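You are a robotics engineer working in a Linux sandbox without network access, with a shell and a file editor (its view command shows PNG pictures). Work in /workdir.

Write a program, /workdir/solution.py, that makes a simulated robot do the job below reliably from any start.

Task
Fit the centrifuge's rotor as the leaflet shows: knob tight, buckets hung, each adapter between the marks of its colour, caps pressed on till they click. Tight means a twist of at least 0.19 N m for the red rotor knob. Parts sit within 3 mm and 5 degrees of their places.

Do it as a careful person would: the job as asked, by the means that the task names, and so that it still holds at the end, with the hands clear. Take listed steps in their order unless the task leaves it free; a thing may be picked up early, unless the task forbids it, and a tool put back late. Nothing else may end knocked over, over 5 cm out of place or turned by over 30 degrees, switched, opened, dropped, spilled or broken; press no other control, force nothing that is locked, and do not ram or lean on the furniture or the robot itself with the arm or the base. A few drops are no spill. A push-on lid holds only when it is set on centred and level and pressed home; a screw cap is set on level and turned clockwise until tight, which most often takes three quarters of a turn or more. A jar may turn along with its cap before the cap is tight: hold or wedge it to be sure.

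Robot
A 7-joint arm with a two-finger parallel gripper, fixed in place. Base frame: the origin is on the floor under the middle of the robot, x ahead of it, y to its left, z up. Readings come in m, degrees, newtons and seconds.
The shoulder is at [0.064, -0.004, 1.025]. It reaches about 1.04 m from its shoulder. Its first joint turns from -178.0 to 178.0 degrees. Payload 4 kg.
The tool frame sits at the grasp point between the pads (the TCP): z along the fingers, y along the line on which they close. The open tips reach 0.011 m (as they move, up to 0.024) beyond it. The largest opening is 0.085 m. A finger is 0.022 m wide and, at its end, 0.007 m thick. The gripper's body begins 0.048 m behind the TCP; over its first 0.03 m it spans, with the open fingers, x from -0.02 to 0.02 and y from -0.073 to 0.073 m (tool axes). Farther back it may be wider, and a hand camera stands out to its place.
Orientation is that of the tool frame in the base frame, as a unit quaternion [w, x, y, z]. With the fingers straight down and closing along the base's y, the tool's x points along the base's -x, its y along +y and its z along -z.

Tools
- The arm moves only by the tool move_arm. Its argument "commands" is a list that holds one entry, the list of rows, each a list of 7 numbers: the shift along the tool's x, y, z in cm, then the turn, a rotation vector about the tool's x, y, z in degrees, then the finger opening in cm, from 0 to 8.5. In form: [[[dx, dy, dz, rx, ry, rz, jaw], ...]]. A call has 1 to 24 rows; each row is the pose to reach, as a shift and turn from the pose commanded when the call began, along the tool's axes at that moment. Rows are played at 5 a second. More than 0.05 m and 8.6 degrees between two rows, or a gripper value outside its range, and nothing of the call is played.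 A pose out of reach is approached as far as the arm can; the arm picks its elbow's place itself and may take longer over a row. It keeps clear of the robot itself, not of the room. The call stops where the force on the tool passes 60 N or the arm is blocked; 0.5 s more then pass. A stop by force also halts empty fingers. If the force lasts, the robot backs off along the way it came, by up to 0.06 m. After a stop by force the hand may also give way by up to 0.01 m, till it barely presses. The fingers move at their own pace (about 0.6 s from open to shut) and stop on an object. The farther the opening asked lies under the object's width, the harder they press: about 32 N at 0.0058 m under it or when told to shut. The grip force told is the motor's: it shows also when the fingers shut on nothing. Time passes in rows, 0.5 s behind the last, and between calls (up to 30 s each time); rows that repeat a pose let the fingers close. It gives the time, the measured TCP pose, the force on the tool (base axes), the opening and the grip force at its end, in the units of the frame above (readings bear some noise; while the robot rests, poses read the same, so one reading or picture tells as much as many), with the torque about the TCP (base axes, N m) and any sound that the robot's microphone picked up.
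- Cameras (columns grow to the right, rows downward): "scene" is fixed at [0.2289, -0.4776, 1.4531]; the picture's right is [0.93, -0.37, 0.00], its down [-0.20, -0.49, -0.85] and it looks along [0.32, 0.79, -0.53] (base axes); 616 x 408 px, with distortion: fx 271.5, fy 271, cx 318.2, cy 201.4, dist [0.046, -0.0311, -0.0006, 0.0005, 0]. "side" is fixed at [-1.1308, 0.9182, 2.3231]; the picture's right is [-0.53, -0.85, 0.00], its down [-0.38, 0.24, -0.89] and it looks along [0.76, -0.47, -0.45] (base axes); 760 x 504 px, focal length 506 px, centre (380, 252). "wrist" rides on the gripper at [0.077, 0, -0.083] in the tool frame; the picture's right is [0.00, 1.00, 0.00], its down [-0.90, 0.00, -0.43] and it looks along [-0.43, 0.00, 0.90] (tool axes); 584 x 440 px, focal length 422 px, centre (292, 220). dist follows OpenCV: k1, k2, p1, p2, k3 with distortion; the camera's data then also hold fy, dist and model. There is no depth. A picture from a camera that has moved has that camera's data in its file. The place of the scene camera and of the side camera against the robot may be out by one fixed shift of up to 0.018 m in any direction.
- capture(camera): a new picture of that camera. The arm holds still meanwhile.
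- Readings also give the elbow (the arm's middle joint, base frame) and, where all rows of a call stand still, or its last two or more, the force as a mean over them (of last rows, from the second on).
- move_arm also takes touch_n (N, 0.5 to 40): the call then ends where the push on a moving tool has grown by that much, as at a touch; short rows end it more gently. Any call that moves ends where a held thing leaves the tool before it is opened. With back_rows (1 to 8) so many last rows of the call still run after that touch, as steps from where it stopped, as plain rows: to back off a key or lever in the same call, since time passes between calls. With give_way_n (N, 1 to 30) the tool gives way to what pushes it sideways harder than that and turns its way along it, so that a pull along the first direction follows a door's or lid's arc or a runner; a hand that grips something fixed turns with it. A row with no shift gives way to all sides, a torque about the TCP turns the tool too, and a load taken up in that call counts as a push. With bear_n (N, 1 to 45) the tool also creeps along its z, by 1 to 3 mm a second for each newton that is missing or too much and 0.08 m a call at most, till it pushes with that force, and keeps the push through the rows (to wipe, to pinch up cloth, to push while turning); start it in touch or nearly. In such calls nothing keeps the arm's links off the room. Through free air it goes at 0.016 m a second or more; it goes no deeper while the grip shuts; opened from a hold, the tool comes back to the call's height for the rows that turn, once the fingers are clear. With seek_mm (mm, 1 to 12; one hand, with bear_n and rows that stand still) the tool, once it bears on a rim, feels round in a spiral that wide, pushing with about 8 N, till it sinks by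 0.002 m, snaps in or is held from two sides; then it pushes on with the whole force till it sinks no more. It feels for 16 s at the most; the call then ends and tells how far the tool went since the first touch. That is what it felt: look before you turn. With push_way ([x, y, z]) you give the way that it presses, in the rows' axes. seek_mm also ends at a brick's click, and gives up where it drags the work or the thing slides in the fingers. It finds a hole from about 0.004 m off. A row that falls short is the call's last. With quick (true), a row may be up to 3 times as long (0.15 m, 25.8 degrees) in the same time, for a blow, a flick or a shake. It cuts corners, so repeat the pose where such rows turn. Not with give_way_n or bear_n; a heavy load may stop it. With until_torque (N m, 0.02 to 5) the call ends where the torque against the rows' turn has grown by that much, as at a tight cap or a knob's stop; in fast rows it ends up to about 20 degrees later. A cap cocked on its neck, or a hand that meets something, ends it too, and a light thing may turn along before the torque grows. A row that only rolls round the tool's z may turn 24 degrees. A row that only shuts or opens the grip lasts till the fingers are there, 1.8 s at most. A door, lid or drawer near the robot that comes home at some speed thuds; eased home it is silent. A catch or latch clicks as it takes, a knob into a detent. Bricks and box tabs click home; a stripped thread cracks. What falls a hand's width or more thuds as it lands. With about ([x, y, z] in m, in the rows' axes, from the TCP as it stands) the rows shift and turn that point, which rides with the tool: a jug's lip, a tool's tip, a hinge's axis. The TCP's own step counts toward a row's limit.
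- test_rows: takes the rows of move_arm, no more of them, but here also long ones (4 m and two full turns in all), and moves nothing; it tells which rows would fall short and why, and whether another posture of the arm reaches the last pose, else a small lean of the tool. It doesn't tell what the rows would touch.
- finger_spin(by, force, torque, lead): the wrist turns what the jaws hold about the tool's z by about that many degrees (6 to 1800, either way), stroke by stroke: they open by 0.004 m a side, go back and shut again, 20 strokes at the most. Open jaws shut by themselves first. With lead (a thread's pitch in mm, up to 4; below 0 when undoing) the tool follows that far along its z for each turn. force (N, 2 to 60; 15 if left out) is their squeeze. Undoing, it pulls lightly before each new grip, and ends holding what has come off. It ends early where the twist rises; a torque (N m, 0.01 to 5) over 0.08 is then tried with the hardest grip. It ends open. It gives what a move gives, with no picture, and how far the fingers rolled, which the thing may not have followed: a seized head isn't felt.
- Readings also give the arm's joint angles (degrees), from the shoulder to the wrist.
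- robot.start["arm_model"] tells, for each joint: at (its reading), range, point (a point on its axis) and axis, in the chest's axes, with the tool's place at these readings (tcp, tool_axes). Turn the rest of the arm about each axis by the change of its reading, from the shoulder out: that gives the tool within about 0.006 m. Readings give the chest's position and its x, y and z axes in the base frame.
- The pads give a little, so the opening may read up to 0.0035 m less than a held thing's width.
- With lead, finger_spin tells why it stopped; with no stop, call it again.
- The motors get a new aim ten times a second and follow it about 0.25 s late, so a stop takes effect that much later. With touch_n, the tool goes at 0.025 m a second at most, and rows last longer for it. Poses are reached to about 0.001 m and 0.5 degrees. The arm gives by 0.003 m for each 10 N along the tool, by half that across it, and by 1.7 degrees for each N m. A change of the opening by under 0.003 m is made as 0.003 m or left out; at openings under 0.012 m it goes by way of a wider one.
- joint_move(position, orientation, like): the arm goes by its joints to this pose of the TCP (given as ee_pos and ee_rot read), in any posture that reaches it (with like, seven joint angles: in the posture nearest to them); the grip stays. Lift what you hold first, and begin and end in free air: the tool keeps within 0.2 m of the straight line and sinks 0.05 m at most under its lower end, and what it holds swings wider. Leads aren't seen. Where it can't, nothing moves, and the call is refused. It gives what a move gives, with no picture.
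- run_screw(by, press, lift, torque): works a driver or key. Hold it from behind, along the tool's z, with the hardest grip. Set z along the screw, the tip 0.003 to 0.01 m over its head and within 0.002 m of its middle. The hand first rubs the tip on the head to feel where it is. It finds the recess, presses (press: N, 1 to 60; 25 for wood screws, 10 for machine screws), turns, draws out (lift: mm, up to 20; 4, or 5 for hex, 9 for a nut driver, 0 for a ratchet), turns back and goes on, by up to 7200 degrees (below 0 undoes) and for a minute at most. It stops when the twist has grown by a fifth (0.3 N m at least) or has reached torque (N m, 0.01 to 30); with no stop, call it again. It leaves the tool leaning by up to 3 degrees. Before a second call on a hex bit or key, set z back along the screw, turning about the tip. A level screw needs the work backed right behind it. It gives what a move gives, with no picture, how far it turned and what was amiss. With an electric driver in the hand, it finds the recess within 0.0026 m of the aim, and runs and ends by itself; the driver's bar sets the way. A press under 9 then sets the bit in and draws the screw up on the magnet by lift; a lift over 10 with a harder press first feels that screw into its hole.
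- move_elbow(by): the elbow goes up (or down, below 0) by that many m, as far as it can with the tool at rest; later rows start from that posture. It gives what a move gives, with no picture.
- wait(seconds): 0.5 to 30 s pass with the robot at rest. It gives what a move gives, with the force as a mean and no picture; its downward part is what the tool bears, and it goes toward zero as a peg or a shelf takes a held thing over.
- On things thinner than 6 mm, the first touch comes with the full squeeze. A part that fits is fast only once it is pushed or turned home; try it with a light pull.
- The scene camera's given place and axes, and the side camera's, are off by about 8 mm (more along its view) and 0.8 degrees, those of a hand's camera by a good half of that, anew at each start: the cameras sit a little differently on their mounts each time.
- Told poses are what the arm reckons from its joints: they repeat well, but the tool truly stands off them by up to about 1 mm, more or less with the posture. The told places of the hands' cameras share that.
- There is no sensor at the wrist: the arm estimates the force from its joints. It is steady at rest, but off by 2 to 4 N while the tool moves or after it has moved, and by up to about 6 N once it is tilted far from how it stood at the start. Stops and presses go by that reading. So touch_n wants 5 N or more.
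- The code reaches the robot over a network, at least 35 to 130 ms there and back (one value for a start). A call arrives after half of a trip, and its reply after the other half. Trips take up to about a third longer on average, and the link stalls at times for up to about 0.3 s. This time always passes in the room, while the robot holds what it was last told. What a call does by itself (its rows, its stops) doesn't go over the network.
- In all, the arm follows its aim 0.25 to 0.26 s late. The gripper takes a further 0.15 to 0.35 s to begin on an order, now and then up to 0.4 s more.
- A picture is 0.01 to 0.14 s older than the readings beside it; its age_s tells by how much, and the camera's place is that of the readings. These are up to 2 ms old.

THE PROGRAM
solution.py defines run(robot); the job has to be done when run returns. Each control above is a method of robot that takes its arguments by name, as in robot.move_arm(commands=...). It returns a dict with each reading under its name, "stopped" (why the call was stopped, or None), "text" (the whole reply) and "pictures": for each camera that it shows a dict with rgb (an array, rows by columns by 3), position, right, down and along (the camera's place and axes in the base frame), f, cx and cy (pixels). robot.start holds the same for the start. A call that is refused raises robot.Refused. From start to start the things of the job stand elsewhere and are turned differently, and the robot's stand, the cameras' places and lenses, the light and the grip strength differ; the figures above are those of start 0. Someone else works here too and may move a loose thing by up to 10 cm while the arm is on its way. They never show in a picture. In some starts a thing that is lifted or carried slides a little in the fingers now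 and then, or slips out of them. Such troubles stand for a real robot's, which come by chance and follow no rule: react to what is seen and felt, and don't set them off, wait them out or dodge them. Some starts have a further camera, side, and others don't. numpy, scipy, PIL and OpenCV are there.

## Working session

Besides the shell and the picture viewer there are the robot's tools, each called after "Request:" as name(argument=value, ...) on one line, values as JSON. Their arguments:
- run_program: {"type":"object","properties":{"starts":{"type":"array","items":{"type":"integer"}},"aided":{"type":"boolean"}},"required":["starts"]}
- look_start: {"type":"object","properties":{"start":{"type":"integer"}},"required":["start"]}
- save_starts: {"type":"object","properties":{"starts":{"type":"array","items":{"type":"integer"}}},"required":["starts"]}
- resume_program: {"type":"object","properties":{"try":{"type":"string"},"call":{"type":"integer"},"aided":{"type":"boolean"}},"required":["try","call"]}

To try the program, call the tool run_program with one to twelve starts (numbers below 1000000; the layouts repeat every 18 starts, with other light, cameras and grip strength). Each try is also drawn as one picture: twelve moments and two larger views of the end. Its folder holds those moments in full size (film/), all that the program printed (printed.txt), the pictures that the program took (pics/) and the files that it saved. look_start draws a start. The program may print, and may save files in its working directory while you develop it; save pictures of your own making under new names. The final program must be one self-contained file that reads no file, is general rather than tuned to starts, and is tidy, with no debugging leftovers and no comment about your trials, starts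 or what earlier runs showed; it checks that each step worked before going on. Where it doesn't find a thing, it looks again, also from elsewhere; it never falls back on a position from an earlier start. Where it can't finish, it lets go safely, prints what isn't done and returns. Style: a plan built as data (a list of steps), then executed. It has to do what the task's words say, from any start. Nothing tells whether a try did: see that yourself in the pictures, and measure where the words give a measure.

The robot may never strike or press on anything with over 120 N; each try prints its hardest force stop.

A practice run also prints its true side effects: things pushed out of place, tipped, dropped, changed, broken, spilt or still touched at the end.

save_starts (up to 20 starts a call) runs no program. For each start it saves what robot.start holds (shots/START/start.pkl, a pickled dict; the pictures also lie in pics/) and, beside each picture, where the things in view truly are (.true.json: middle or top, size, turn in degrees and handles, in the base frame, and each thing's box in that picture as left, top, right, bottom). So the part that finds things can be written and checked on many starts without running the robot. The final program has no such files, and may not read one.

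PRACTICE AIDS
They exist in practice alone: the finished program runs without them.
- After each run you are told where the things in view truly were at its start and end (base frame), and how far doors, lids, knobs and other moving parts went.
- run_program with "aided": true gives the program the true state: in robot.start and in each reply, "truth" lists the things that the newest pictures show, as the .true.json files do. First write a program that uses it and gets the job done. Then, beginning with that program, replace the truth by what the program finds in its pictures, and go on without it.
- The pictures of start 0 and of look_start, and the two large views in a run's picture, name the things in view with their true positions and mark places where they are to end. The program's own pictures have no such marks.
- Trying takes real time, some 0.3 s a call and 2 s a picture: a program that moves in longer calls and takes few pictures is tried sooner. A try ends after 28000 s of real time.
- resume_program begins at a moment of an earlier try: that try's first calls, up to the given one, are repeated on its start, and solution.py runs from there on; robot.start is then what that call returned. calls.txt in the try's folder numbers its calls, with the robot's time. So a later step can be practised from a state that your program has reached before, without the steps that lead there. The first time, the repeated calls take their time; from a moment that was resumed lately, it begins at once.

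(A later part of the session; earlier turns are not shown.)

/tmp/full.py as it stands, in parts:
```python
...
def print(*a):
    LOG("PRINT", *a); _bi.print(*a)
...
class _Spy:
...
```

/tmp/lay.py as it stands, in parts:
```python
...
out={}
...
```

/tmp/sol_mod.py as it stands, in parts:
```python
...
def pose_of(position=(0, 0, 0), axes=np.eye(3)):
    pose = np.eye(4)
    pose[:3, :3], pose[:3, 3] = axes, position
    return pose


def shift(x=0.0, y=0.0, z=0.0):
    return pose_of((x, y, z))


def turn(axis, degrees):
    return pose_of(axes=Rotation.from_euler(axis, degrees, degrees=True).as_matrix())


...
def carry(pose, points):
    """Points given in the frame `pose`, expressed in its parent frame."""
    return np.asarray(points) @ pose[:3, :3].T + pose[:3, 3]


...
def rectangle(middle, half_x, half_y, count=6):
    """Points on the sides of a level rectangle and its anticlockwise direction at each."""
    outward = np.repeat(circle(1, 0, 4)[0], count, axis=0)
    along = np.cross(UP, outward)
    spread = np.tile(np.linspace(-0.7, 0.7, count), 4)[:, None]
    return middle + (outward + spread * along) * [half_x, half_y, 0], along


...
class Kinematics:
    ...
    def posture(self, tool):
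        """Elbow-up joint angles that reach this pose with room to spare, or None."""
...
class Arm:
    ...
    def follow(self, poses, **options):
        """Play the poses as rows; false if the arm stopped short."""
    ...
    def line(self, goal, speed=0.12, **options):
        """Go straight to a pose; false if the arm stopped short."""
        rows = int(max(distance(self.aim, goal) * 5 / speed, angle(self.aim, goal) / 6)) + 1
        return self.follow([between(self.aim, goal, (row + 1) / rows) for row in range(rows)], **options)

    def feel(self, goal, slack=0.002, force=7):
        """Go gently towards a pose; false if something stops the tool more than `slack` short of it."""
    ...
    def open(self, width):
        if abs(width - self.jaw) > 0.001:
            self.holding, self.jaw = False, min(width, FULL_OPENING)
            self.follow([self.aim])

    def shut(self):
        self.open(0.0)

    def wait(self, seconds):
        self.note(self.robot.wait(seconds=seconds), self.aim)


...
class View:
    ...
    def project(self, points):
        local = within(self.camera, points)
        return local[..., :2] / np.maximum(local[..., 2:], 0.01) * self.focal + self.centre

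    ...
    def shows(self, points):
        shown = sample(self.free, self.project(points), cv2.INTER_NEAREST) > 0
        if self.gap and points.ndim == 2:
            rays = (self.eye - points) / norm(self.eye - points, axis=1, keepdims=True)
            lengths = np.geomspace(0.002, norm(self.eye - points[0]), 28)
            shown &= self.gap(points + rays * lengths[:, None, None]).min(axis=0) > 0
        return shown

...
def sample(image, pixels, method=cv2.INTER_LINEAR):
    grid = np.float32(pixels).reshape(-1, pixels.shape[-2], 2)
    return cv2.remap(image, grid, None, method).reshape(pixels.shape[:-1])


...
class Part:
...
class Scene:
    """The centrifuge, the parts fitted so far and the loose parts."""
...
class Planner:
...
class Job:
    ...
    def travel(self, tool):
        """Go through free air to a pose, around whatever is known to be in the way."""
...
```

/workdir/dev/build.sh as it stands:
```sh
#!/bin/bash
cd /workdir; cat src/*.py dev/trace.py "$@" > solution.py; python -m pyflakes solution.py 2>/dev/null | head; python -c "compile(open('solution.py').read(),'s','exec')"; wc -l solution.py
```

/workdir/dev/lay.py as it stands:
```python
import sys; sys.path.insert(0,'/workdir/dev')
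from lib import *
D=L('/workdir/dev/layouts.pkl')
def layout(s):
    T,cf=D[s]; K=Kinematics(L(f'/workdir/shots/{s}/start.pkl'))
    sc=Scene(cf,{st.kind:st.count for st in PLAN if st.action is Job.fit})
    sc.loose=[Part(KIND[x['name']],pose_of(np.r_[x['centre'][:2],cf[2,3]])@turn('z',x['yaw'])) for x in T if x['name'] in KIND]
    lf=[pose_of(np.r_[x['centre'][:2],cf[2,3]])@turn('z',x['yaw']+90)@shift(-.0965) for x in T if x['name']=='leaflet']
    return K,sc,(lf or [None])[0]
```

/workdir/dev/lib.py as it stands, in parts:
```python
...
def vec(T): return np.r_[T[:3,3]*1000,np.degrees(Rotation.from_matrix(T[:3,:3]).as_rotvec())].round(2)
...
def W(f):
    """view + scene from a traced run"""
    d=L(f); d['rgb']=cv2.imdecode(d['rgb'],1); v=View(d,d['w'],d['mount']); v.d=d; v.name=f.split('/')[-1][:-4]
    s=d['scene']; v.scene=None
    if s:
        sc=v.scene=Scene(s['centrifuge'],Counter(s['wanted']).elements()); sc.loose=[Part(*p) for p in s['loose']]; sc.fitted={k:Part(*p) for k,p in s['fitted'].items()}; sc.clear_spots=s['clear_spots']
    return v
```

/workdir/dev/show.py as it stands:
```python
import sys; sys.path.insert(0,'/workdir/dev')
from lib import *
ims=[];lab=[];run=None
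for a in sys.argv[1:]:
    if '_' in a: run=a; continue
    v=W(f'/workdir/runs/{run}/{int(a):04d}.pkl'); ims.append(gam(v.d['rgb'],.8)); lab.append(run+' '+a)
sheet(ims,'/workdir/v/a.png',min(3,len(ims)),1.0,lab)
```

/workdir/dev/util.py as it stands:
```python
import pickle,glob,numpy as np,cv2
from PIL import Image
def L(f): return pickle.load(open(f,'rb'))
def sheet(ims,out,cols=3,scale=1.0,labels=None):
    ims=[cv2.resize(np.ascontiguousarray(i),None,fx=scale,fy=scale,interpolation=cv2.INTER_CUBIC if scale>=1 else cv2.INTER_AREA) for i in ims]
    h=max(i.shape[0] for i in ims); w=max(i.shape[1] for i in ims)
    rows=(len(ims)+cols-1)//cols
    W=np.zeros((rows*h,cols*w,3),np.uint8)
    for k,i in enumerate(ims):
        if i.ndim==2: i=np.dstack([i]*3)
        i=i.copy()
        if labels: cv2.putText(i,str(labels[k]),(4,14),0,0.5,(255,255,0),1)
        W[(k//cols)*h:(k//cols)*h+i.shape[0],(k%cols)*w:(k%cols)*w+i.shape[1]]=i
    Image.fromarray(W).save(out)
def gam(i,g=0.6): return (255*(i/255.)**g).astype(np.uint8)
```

```bash
cd /workdir && python - <<'E'
import sys; sys.path.insert(0,'dev')
from lib import *
import json
ims=[]
for s in range(18):
    for cam in('scene','side'):
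        try: T=json.load(open(f'shots/{s}/pics/000_{cam}.true.json'))['things']
        except: continue
        b=[x['box'] for x in T if 'lid' in x['name']]
        if b and cam=='side' or b and b[0][2]<610:
            im=np.array(Image.open(f'shots/{s}/pics/000_{cam}.png'))[...,:3]; l,t,r,bb=b[0]
            c=im[max(0,t-30):bb+30,max(0,l-60):r+20]; ims.append(cv2.resize(c,None,fx=400/c.shape[0],fy=400/c.shape[0],interpolation=cv2.INTER_CUBIC)[:,:600]); print(s,cam,b)
sheet(ims[:6],'v/a.png',3)
E
```

```text
0 scene [[319, 122, 409, 217]]
0 side [[257, 275, 316, 358]]
1 scene [[36, 168, 299, 363]]
4 scene [[32, 259, 369, 416]]
7 scene [[435, 117, 567, 233]]
8 scene [[342, 99, 444, 210]]
9 scene [[251, 64, 326, 162]]
9 side [[248, 276, 306, 359]]
10 scene [[297, 108, 380, 197]]
10 side [[360, 191, 408, 245]]
14 scene [[304, 38, 410, 145]]
14 side [[205, 260, 256, 310]]
15 scene [[191, 51, 280, 156]]
15 side [[265, 257, 329, 343]]
16 scene [[389, 29, 514, 148]]
17 scene [[223, 62, 313, 169]]
```

View /workdir/v/a.png

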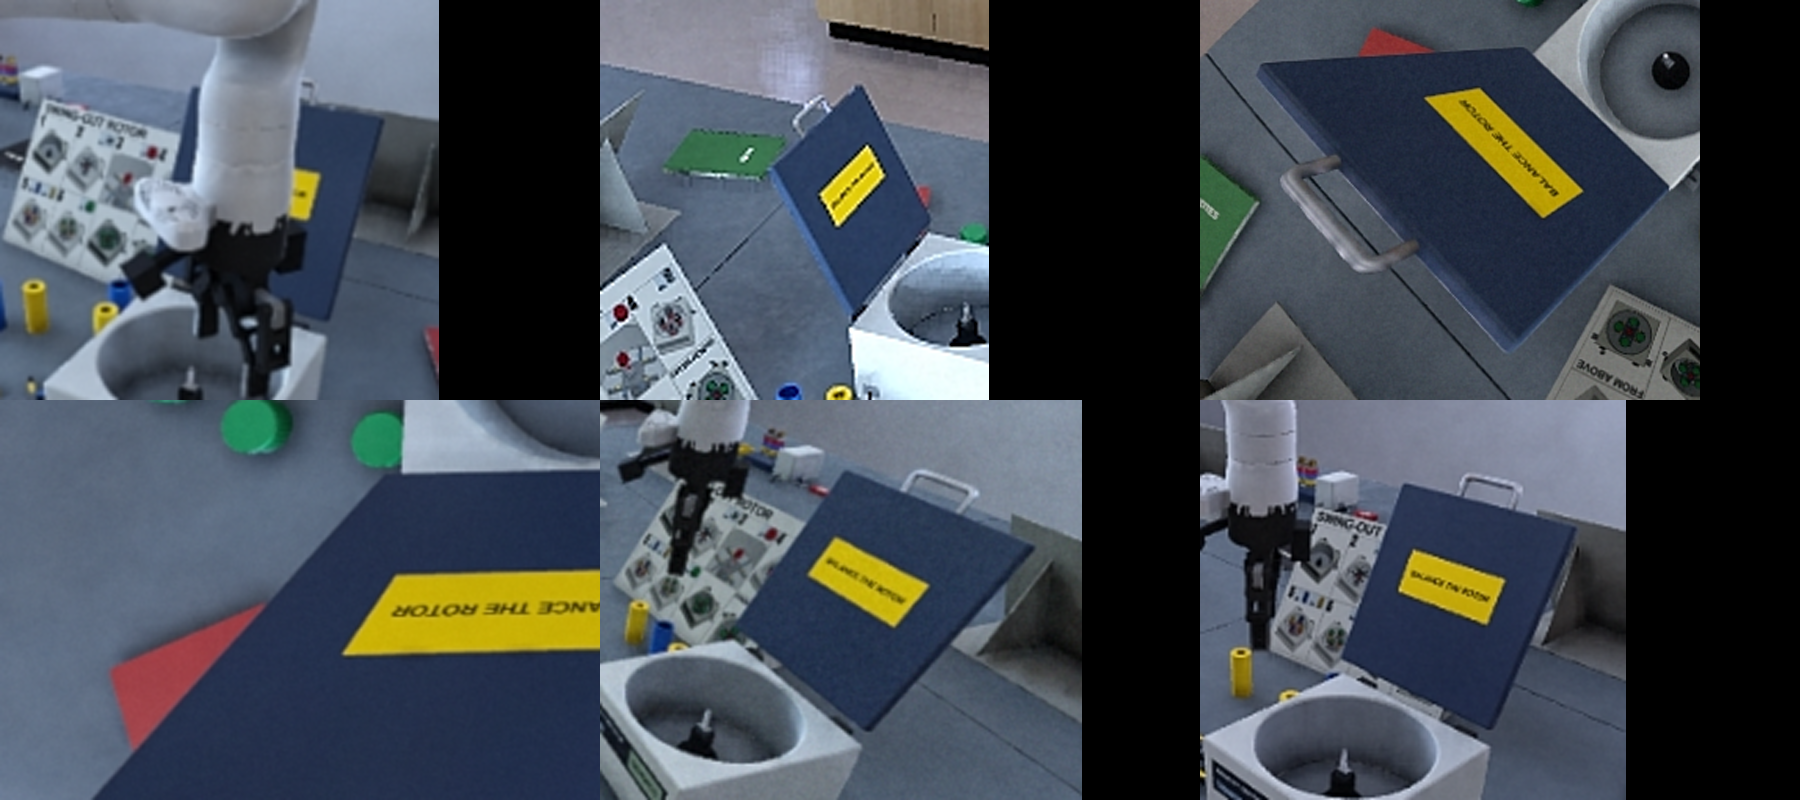

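```bash
cd /workdir && cat > dev/state.py <<'E'
"""state.py RUN N : prints code that restores the job state of that capture"""
import sys; sys.path.insert(0,'/workdir/dev')
from util import *
import base64
d=L(f'/workdir/runs/{sys.argv[1]}/{int(sys.argv[2]):04d}.pkl')
keep={k:d.get(k) for k in('mount','holding','jaw','held','clicked','scene','tight')}
def plain(o):
    if isinstance(o,np.ndarray): return 'np.array(%r)'%o.round(7).tolist()
    if isinstance(o,dict): return '{'+','.join(plain(k)+':'+plain(v) for k,v in o.items())+'}'
    if isinstance(o,tuple): return '('+''.join(plain(x)+',' for x in o)+')'
    if isinstance(o,list): return '['+','.join(map(plain,o))+']'
    if isinstance(o,np.generic): return repr(o.item())
    return repr(o)
print('_D='+plain(keep))
print('''
def _restore(j):
    s=_D['scene']; j.mount=_D['mount']; j.clicked=_D['clicked']; j.tight=_D['tight'] if _D['tight'] is not None else ('knob',None) in s['fitted']
    sc=j.scene=Scene(s['centrifuge'],s['wanted']); sc.loose=[Part(*p) for p in s['loose']]; sc.fitted={k:Part(*p) for k,p in s['fitted'].items()}
    for k,v in s.items():
        if k not in('centrifuge','wanted','loose','fitted'): setattr(sc,k,v)
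    j.planner=Planner(j.kinematics,sc); j.arm.jaw=_D['jaw']; j.arm.holding=_D['holding']; j.held=_D['held'] and Part(*_D['held'])
    return j
_init3=Job.__init__
def _init4(self,robot): _init3(self,robot); _restore(self)
Job.__init__=_init4
''')
E
python dev/state.py 013_start11 268 > /tmp/s.py
cat > /tmp/x.py <<'E'
def run(robot):
    j=Job(_Spy(robot)); a=j.arm; cf=j.scene.centrifuge
    def tool(ang):
        bar=cf@shift(.137,0,.169)@turn('y',ang-90)@shift(-.010,0,.300)
        return pose_of(bar[:3,3],cf[:3,:3])@turn('y',np.interp(ang,(15,115),(160,115)))@turn('z',180)@shift(z=-.012)
    def lid(): return [(x['now'],x['handles']) for x in j.robot.capture(camera='wrist')['truth'] if 'lid' in x['name']]
    print(j.kinematics.posture(tool(115)),j.kinematics.posture(tool(15)))
    a.open(.025); j.travel(tool(115)@shift(z=-.07)); print(lid()); print(a.feel(tool(115)),lid()); a.shut(); print(a.opening,a.force)
    for k in range(115,20,-20):
        print(k,a.follow([tool(x) for x in np.arange(k-2,k-21,-2)]),a.force,a.opening,a.reading.get('heard'))
    a.open(.025); a.line(a.aim@shift(z=-.06)); a.wait(5); print(lid(),a.heard)
    a.feel(tool(15)); a.shut()
    for k in range(15,110,20):
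        print(k,a.follow([tool(x) for x in np.arange(k+2,k+21,2)]),a.force,a.opening,a.reading.get('heard'))
    a.open(.025); a.line(a.aim@shift(z=-.06)); print(lid(),a.heard)
E
python - <<'E'
import sys; sys.path.insert(0,'/workdir/dev')
from lay import *
K,sc,lf=layout(11); cf=sc.centrifuge
def tool(ang,p):
        bar=cf@shift(.137,0,.169)@turn('y',ang-90)@shift(-.010,0,.300)
        return pose_of(bar[:3,3],cf[:3,:3])@turn('y',p)@turn('z',180)@shift(z=-.012)
print(tool(115,115)@shift(z=.012),[x['handles'] for x in D[11][0] if 'lid' in x['name']])
for a,p in((115,115),(115,125),(70,135),(15,160)): print(K.posture(tool(a,p)))
E
dev/build.sh /tmp/s.py /tmp/x.py
```

```text
[[ 0.2664  0.7763  0.5713  0.5975]
 [ 0.3281 -0.6303  0.7036  0.5849]
 [ 0.9063 -0.     -0.4226  1.1848]
 [ 0.      0.      0.      1.    ]] [[[0.598, 0.586, 1.185]]]
[ 45.2127  28.1655   0.      75.6876 -24.7633  12.3691  26.6644]
[45.5106 31.1695  0.     61.6967 -8.2168 32.5271 10.0375]
[42.436   3.6011  0.     91.9386 -9.2837 40.1518 13.1262]
[ 40.519    1.4476   0.     120.5873  -5.6893  38.4108  14.2293]
1529 solution.py
```

Request:
resume_program(try="013_start11", call=268, aided=true)

```text
start 11: the program crashed; ended at 637 s after 9 calls; force stops 0; side effects: none; picture: runs/016_start11/film.png
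truly, at the start (base frame, m): rotor middle [0.203, 0.458, 0.755], turned -35.0 degrees; rotor bucket middle [0.476, 0.175, 0.778], turned -57.0 degrees; rotor bucket middle [0.562, 0.138, 0.778], turned -47.0 degrees; blue tube adapter middle [0.264, 0.577, 0.783], turned -3.0 degrees; rotor bucket middle [0.531, 0.249, 0.778], turned -20.0 degrees; yellow tube adapter middle [0.171, 0.678, 0.783], turned -39.0 degrees; rotor bucket middle [0.632, 0.226, 0.778], turned -43.0 degrees; blue tube adapter middle [0.119, 0.639, 0.783], turned -15.0 degrees; red rotor knob middle [0.06, 0.515, 0.75], turned 82.0 degrees; green bucket cap middle [0.701, 0.413, 0.753], turned -33.0 degrees; green bucket cap middle [0.747, 0.317, 0.753], turned -113.0 degrees; green bucket cap middle [0.663, 0.018, 0.753], turned -48.0 degrees; green bucket cap middle [0.714, 0.183, 0.753], turned -24.0 degrees
truly, at the end (base frame, m): rotor middle [0.437, 0.387, 0.847], turned -37.0 degrees; rotor bucket middle [0.475, 0.437, 0.828], turned -126.0 degrees; rotor bucket middle [0.486, 0.349, 0.828], turned -36.0 degrees; blue tube adapter middle [0.475, 0.437, 0.837], turned 177.0 degrees; yellow tube adapter middle [0.486, 0.348, 0.837], turned -79.0 degrees; rotor bucket middle [0.388, 0.425, 0.828], turned -36.0 degrees; blue tube adapter middle [0.401, 0.338, 0.837], turned -63.0 degrees; red rotor knob middle [0.437, 0.388, 0.872], turned 35.0 degrees; green bucket cap middle [0.701, 0.413, 0.753], turned -33.0 degrees; green bucket cap middle [0.747, 0.317, 0.753], turned -113.0 degrees; green bucket cap middle [0.663, 0.018, 0.753], turned -48.0 degrees; green bucket cap middle [0.714, 0.183, 0.753], turned -24.0 degrees; swing-out centrifuge lid middle [0.555, 0.533, 1.038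], turned to 115.0 degrees (shut 0.0, open 115.0)
truly, parts that move: swing-out centrifuge lid turns from 0 (shut) to 115 (open) degrees: 115 at the start, 115 to 115 on the way, 115 at the end
[ 45.2438  28.1684   0.      75.6827 -24.7506  12.3699  26.6508] [ 40.5524   1.4502   0.     120.5846  -5.6867  38.4105  14.2229]
[(115.0, [[0.598, 0.586, 1.185]])]
False [(115.0, [[0.598, 0.586, 1.185]])]
0.0 [-2.7  1.6  3.7]
115 False [-1.5  0.9  1.1] 0.0 None
Traceback (most recent call last):
  File "solution.py", line 1524, in run
    print(k,a.follow([tool(x) for x in np.arange(k-2,k-21,-2)]),a.force,a.opening,a.reading.get('heard'))
            ~~~~~~~~^^^^^^^^^^^^^^^^^^^^^^^^^^^^^^^^^^^^^^^^^^^
  File "solution.py", line 256, in follow
    if not self.note(self.robot.move_arm(commands=[rows], **options), batch[-1]):
                     ~~~~~~~~~~~~~~~~~~~^^^^^^^^^^^^^^^^^^^^^^^^^^^^
  File "solution.py", line 1465, in call
    r = getattr(s._r, name)(**kw)
Refused: row 1 steps farther than a row can; nothing moved
```

```bash
cd /workdir && cat runs/016_start11/log.txt | cut -c1-200; python dev/show.py 016_start11 $(ls runs/016_start11/*.pkl | xargs -n1 basename | sed 's/.pkl//')
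```

```text
PRINT [ 45.2438  28.1684   0.      75.6827 -24.7506  12.3699  26.6508] [ 40.5524   1.4502   0.     120.5846  -5.6867  38.4105  14.2229]
1 move_arm  t 624.9 [0.1824, 0.5496, 1.1321] F [0.4, -1.0, 0.7] M -0.17 w 0.0252 q [85, 18, 0, 74, 15, 67, -37]  
2 joint_move  t 629.0 [0.5507, 0.527, 1.22] F [-2.6, -0.4, 1.5] M -0.4 w 0.0252 q [42, 19, -3, 85, -23, 13, 26]  
3 capture ['_run_code', '<module>', 'run']
PRINT [(115.0, [[0.598, 0.586, 1.185]])]
4 move_arm {'touch_n': 7} t 632.5 [0.5819, 0.566, 1.1967] F [-2.1, -0.3, 2.9] M -0.25 w 0.0252 q [44, 26, -2, 78, -22, 12, 25]  stopped in row 14: the force on the tool changed by as much 
5 move_arm {'touch_n': 7} t 633.7 [0.5817, 0.5654, 1.1961] F [-2.6, -0.6, 1.2] M -0.33 w 0.0252 q [44, 26, -2, 78, -22, 12, 25]  stopped in row 3: the force on the tool changed by as much a
6 capture ['_run_code', '<module>', 'run']
PRINT False [(115.0, [[0.598, 0.586, 1.185]])]
7 move_arm  t 635.6 [0.5814, 0.5662, 1.1968] F [-2.7, 1.6, 3.7] M -0.31 w 0.0 q [44, 26, -2, 78, -22, 12, 25]  
PRINT 0.0 [-2.7  1.6  3.7]
8 move_arm  t 636.8 [0.5696, 0.55, 1.2021] F [-1.5, 0.9, 1.1] M -0.25 w 0.0 q [46, 24, 2, 78, -20, 18, 22]  stopped in row 4: the held thing left the tool; the commande
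PRINT 115 False [-1.5  0.9  1.1] 0.0 None
```

View /workdir/v/a.png

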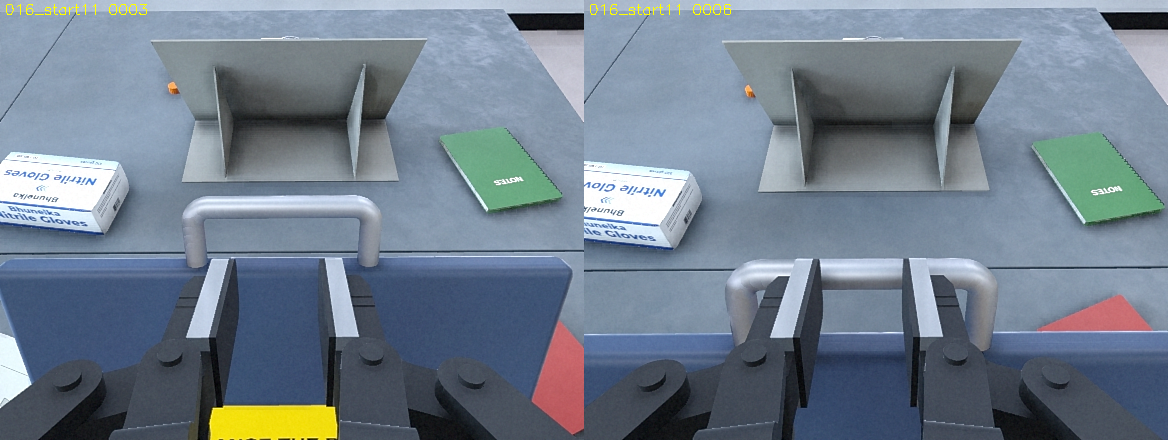

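```bash
cd /workdir && sed -i "s/turn('z',180)@shift(z=-.012)/turn('z',90)@shift(z=-.010)/; s/(160,115)/(160,122)/" /tmp/x.py && dev/build.sh /tmp/s.py /tmp/x.py
```

```text
1529 solution.py
```

Request:
resume_program(try="013_start11", call=268, aided=true)

```text
start 11: the program ran to its end; ended at 679 s after 25 calls; force stops 0; side effects: none; picture: runs/017_start11/film.png
truly, at the start (base frame, m): rotor middle [0.203, 0.458, 0.755], turned -35.0 degrees; rotor bucket middle [0.476, 0.175, 0.778], turned -57.0 degrees; rotor bucket middle [0.562, 0.138, 0.778], turned -47.0 degrees; blue tube adapter middle [0.264, 0.577, 0.783], turned -3.0 degrees; rotor bucket middle [0.531, 0.249, 0.778], turned -20.0 degrees; yellow tube adapter middle [0.171, 0.678, 0.783], turned -39.0 degrees; rotor bucket middle [0.632, 0.226, 0.778], turned -43.0 degrees; blue tube adapter middle [0.119, 0.639, 0.783], turned -15.0 degrees; red rotor knob middle [0.06, 0.515, 0.75], turned 82.0 degrees; green bucket cap middle [0.701, 0.413, 0.753], turned -33.0 degrees; green bucket cap middle [0.747, 0.317, 0.753], turned -113.0 degrees; green bucket cap middle [0.663, 0.018, 0.753], turned -48.0 degrees; green bucket cap middle [0.714, 0.183, 0.753], turned -24.0 degrees
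truly, at the end (base frame, m): rotor middle [0.437, 0.387, 0.847], turned -37.0 degrees; rotor bucket middle [0.475, 0.437, 0.828], turned -126.0 degrees; rotor bucket middle [0.486, 0.349, 0.828], turned -36.0 degrees; blue tube adapter middle [0.475, 0.437, 0.837], turned 177.0 degrees; yellow tube adapter middle [0.486, 0.348, 0.837], turned -79.0 degrees; rotor bucket middle [0.388, 0.425, 0.828], turned -36.0 degrees; blue tube adapter middle [0.401, 0.338, 0.837], turned -63.0 degrees; red rotor knob middle [0.437, 0.388, 0.872], turned 35.0 degrees; green bucket cap middle [0.701, 0.413, 0.753], turned -33.0 degrees; green bucket cap middle [0.747, 0.317, 0.753], turned -113.0 degrees; green bucket cap middle [0.663, 0.018, 0.753], turned -48.0 degrees; green bucket cap middle [0.714, 0.183, 0.753], turned -24.0 degrees; swing-out centrifuge lid middle [0.554, 0.531, 1.039], turned to 113.9 degrees (shut 0.0, open 115.0)
truly, parts that move: swing-out centrifuge lid turns from 0 (shut) to 115 (open) degrees: 115 at the start, 14.7 to 115 on the way, 113.9 at the end
[ 45.4496  30.2149   0.      66.0668 -10.5449  26.2274 102.3883] [ 40.5522   1.7034   0.     120.7243  -5.7365  38.0196 104.2863]
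[(115.0, [[0.598, 0.586, 1.185]])]
True [(115.0, [[0.598, 0.586, 1.185]])]
0.0101 [-2.4  0.5  1.6]
115 True [3.6 4.  3.3] 0.0101 None
95 True [2.5 1.3 5.6] 0.0101 None
75 True [ 1.  -0.9  8.8] 0.0095 None
55 True [-0.2 -0.4  3.4] 0.0095 None
35 True [1.  1.8 3. ] 0.0095 None
[(14.7, [[0.339, 0.267, 0.976]])] 
15 True [-1.3 -5.3 -6. ] 0.0095 None
35 True [-6.8 -9.2  0. ] 0.0095 None
55 True [-6.4 -6.9  1. ] 0.0095 None
75 True [-4.9 -5.  -1. ] 0.0095 None
95 True [-2.9 -3.6  1.9] 0.0095 None
[(113.9, [[0.595, 0.582, 1.187]])]
```

```bash
cd /workdir && python - <<'E'
import re,glob,numpy as np
for f in sorted(glob.glob('runs/01[023]_start*/log.txt')):
    cur=[];out=[]
    for l in list(open(f))+['STEP']:
        m=re.match(r'   held (.*) in cf.*in hand \[(.*)\] \[(.*)\]',l)
        if m: cur.append((m[1],np.array((m[2]+' '+m[3]).split(),float)))
        if l.startswith('STEP') and cur:
            A=np.array([c[1] for c in cur]); d=np.ptp(A,axis=0)
            if d[:3].max()>2 or d[3:].max()>3.5: out.append((cur[0][0],A[0].tolist(),A[-1].tolist()))
            cur=[]
    print(f[5:-8],out)
E
cat > /tmp/lf.py <<'E'
import sys; sys.path.insert(0,'/workdir/dev')
from lay import *
import time
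LEAFLET_HALF, LEAFLET_LENGTH = 0.21, 0.297
def find_leaflet(views, centrifuge):
    face = turn("y", -60) @ shift(LEAFLET_LENGTH / 2)
    rings = carry(face, [rectangle(np.zeros(3), LEAFLET_LENGTH / 2 + off, LEAFLET_HALF + off, 10)[0] for off in (-0.006, 0.008)])
    places = carry(centrifuge, list(product(np.arange(0.1, 0.42, 0.005), np.arange(0.15, 0.6, 0.008), [0])))
    best=[]
    for yaw in np.arange(-36, 36, 1.5):
        axes = (centrifuge @ turn("z", yaw))[:3, :3]
        points = (rings @ axes.T)[:, None] + places[:, None]
        score=0
        for view in views:
            inside, outside = sample(view.rgb.min(axis=2), view.project(points))
            score = score+np.sum(np.clip(inside / (outside + 5) - 1, -0.3, 0.3) * view.shows(points).all(axis=0), axis=1)
        best.append((score.max(), pose_of(places[score.argmax()], axes)))
    return max(best,key=lambda b:b[0])
for r in sorted(glob.glob('/workdir/runs/01[03]_start*'))+['/workdir/runs/012_start10','/workdir/runs/009_start0']:
    s=int(r.split('start')[1]); K,sc,lf=layout(s)
    vs=[W(f) for f in sorted(glob.glob(r+'/0*.pkl'))[:8]]
    t=time.time(); a=find_leaflet(vs[:1],sc.centrifuge); t=time.time()-t; b=find_leaflet([vs[0],vs[7]],sc.centrifuge)
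    print(s,round(t,1),round(a[0],1),vec(inv(lf)@a[1])[[0,1,5]],round(b[0],1),vec(inv(lf)@b[1])[[0,1,5]])
E
sed -i "s/; sc.clear_spots=s\['clear_spots'\]/; [setattr(sc,k,x) for k,x in s.items() if k not in('centrifuge','wanted','loose','fitted')]/" dev/lib.py; python /tmp/lf.py; python dev/show.py 013_start11 $(ls runs/013_start11/*.pkl | head -1 | xargs -n1 basename | sed 's/.pkl//') 013_start5 $(ls runs/013_start5/*.pkl | head -1 | xargs -n1 basename | sed 's/.pkl//')
```

```text
010_start3 [('rotor', [-0.1, 0.0, 24.5, 0.0, -0.2], [0.6, -0.1, 28.4, 0.1, -0.1]), ('knob', [1.1, -0.1, 15.7, -1.3, 0.1], [5.8, 0.1, 14.4, -3.0, 0.3]), ('cap', [-0.8, -0.3, 13.7, 10.6, 0.2], [0.4, -0.2, 12.3, 10.5, 0.2])]
010_start5 []
012_start10 []
012_start11 []
012_start5 []
012_start7 []
012_start8 []
012_start9 []
013_start11 [('bucket', [-0.7, -0.2, 44.4, -0.5, 0.1], [-1.0, -0.1, 46.9, 0.1, -0.0]), ('bucket', [-0.9, -0.1, 44.2, -0.4, -0.1], [-2.6, 0.3, 44.7, 2.4, -0.8])]
013_start12 []
013_start13 [('yellow adapter', [0.2, 0.1, 53.8, -0.1, -0.5], [-1.8, 0.1, 54.9, 1.1, -0.7]), ('yellow adapter', [-6.8, -0.1, 54.9, 9.9, -0.4], [-9.1, 0.0, 55.7, 11.6, -0.5]), ('cap', [1.0, -0.4, 11.1, -0.7, -0.4], [0.8, -0.5, 10.5, -4.9, -0.5]), ('cap', [1.1, -0.6, 13.5, 17.7, 0.0], [0.4, -0.4, 12.8, 11.8, -0.1]), ('cap', [1.0, -0.4, 12.8, 10.5, -0.0], [0.5, -0.2, 12.0, 4.2, -0.1]), ('cap', [0.5, -0.2, 12.2, 4.7, -0.1], [0.7, -0.0, 12.2, 5.7, 0.2]), ('cap', [0.5, -0.1, 12.2, 5.0, 0.3], [0.5, -0.1, 11.9, 3.7, 0.4]), ('cap', [0.5, -0.2, 11.9, 3.1, 0.3], [0.5, -0.1, 12.0, 4.6, 0.2]), ('cap', [0.5, -0.2, 11.9, 3.8, 0.1], [0.4, -0.1, 12.1, 3.8, 0.1])]
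013_start14 []
013_start5 [('bucket', [-0.0, -0.2, 43.9, -0.2, 0.2], [-2.6, 0.0, 47.9, 0.9, -0.4])]
013_start7 []
013_start8 [('blue adapter', [-14.5, 0.3, 54.5, 19.5, -0.5], [-20.8, 0.5, 54.5, 26.2, -0.4]), ('yellow adapter', [-0.6, 0.1, 55.4, -0.4, 0.1], [-2.5, 0.2, 55.5, 1.7, 0.0]), ('yellow adapter', [-15.0, -0.1, 55.4, 19.5, 0.3], [-21.7, 0.1, 54.2, 27.4, 0.2]), ('cap', [-0.0, -0.1, 12.1, 2.2, 0.3], [-0.2, 0.3, 12.2, 2.8, 0.6]), ('cap', [-0.5, 0.1, 11.2, -0.6, -0.2], [-0.6, 0.1, 10.9, -0.8, -0.4]), ('cap', [0.2, 0.0, 12.9, 10.1, -0.1], [-0.5, 0.3, 12.3, 4.1, 0.3]), ('cap', [-0.8, 0.0, 15.1, 19.8, 0.1], [-1.9, 0.1, 15.1, 28.7, -0.2]), ('cap', [-1.5, 0.1, 14.8, 27.1, -0.1], [-0.6, -0.0, 14.1, 23.9, 0.2])]
013_start9 [('rotor', [0.1, -0.2, 25.3, -0.0, 0.0], [0.0, -0.2, 30.1, -0.0, -0.1])]
3 2.1 2.5 [-68.72 -87.64 -23.49] 4.9 [-0.56 66.8   0.51]
5 1.8 1.9 [-152.29   41.    -34.45] 2.1 [-12.13  36.8    0.05]
11 1.8 2.0 [ -33.94 -115.51  -14.07] 4.6 [  4.65 -43.07   0.93]
12 1.8 2.2 [ -78.62 -106.98  -26.85] 5.4 [ 8.29 -3.59  1.65]
13 1.7 2.7 [-121.     96.24  -54.82] 2.9 [  8.93 136.48  -0.82]
14 1.9 3.2 [-132.21  -15.68  -21.64] 4.3 [  6.74 -54.44   2.36]
5 1.9 1.9 [-152.29   41.    -34.45] 1.8 [-152.51   49.    -28.45]
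7 1.8 2.3 [-100.94  -89.89  -40.43] 3.9 [  4.32 -25.83   0.07]
8 1.9 1.8 [-198.79   18.51  -40.73] 2.3 [-203.77   18.92  -40.73]
9 1.8 2.0 [-98.98  57.45 -47.44] 3.8 [ 8.98 11.12  0.56]
10 1.9 2.8 [-219.1    -6.84   22.67] 2.7 [-209.56    1.7     9.17]
0 1.9 3.2 [-184.16 -108.13  -27.48] 3.2 [-149.34  -63.54    8.52]
```

View /workdir/v/a.png

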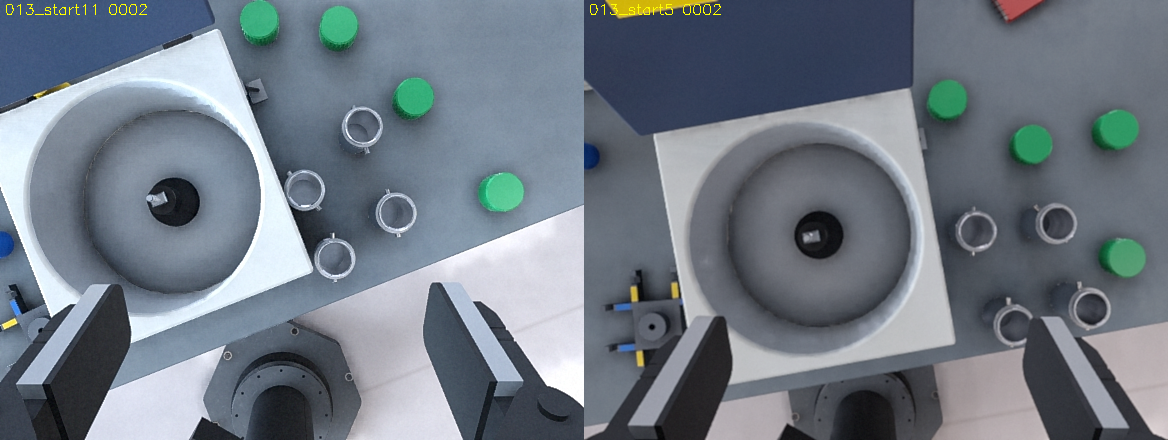

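```bash
cd /workdir && python - <<'E'
import re,glob,numpy as np
for f in sorted(glob.glob('runs/013_start*/log.txt'))+['runs/012_start10/log.txt']:
    t=open(f).read()
    h=[float(m.split()[-1]) for m in re.findall(r'held rotor in cf \[(.*?)\]',t)]
    i=[float(m.split()[-1]) for m in re.findall(r"inspect \('rotor.*\[(.*?)\]",t)]
    w=lambda a:[round((x+45)%90-45,1) for x in a]
    print(f[5:-8],w(h),w(i))
E
sed -n '/STEP set the rotor/,/STEP set the knob/p' runs/012_start10/log.txt | grep -v "loose\|capture\|share" | sed -e 's/ q \[[^]]*\]//' | cut -c1-150 | tail -17
```

```text
013_start11 [4.2, 0.1, 0.1, 0.3] [0.4, 0.4, 0.4, 1.6, 1.6, 1.9, 1.8, 1.8, 1.8, 1.8]
013_start12 [10.0, -0.1, 0.0, 0.0] [0.0, 0.0, 0.0, -0.1, -0.1, 0.2, 0.4, 0.3, 0.4, 0.5, 0.2, 0.1, 0.0, 0.1]
013_start13 [-1.3, -0.3, -0.2, -0.2] [-0.2, -0.3, -0.3, -0.3, -0.6, -0.4, -0.3, -0.3, -0.3, -0.4, 0.0, 0.0, 0.1]
013_start14 [-41.6, 0.1, 0.2, 0.8] [0.8]
013_start5 [-5.0, -0.1, 0.0, -0.1] [-0.1, -0.1, -0.1, -0.1, 1.0, 1.0]
013_start7 [-14.1, -0.2, -0.1, -0.3] [-0.3, -0.3, -0.2, -0.3, -0.3, -1.1, -0.7, -0.7, -0.7, -0.7, -0.7, -0.8, -0.5, -0.7, -0.6, -1.3]
013_start8 [-2.0, -0.3, 0.1, 0.0] [0.0, 0.0, 0.0, 0.1, 1.1, 1.7, 1.7, 1.8, 1.8, 1.8, 1.9, 1.3, 1.2, 1.4, 1.1]
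013_start9 [-18.8, 4.2, 0.1, 0.1] [0.1, 0.0, 0.0, 0.5, 1.2, 1.3, 1.2, 1.3, 1.3, 1.3, 1.2, 1.2, 1.3, 1.2]
012_start10 [0.8, 0.2, 0.2, 1.0] [1.0, 1.1, 1.1, 1.5, 1.8, 1.7, 2.1, 2.1, 2.0, 2.2, 2.8, 2.7, 2.9, 2.9, 2.9, 2.9]
22 move_arm {'touch_n': 7} t 57.5 [0.2896, 0.34, 0.7822] F [1.1, 1.1, 3.4] M 0.22 w 0.0522  
24 move_arm  t 59.4 [0.2894, 0.3399, 0.7824] F [1.9, 1.1, 2.8] M 0.12 w 0.0353  
25 move_arm  t 60.2 [0.2891, 0.3397, 0.7877] F [1.3, -0.3, -4.2] M -0.02 w 0.0353  
26 move_arm  t 62.4 [0.2893, 0.3393, 0.9539] F [0.5, 0.8, -3.1] M 0.08 w 0.0353  
   held rotor in cf [-86.2 210.7 172.1   0.9   0.3 -89.2] in hand [ 0.2 -0.  25.4] [-0.7  0.3]
28 joint_move  t 64.6 [0.4949, 0.2418, 0.9532] F [1.7, 0.0, -4.4] M 0.06 w 0.0353  
   held rotor in cf [  0.2  -0.5 171.6  -0.   -0.1 -89.8] in hand [ 0.2  0.  25.3] [-0.7  0.3]
30 move_arm  t 66.0 [0.495, 0.2416, 0.9201] F [0.7, 1.1, -0.5] M -0.07 w 0.0353  
   held rotor in cf [  0.1  -0.4 138.9  -0.1  -0.1 -89.8] in hand [ 0.2 -0.  25.3] [-0.6  0.3]
32 move_arm {'touch_n': 7} t 69.1 [0.4954, 0.242, 0.8742] F [1.4, 0.4, -2.2] M 0.08 w 0.0353  stopped in row 11: the force on the tool changed by as m
   held rotor in cf [  0.7  -0.2  92.8  -0.    0.1 -89. ] in hand [ 0.2 -0.  25.1] [-0.7  0.5]
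34 move_arm  t 70.4 [0.4955, 0.2421, 0.8743] F [1.1, 0.8, 0.2] M 0.03 w 0.0441  
35 move_arm  t 71.4 [0.4946, 0.2421, 0.9196] F [1.5, 2.0, 2.1] M -0.02 w 0.0441  
36 joint_move  t 73.8 [0.4699, 0.219, 0.9735] F [1.0, 1.6, -0.1] M -0.03 w 0.0441  
37 move_arm  t 75.6 [0.4699, 0.2192, 0.9736] F [1.0, 1.6, -0.2] M -0.03 w 0.0851  
   inspect ('rotor', None) 0.9 [ -0.   -0.3  92.7   0.   -0.  -89. ]
STEP set the knob on the stud
```

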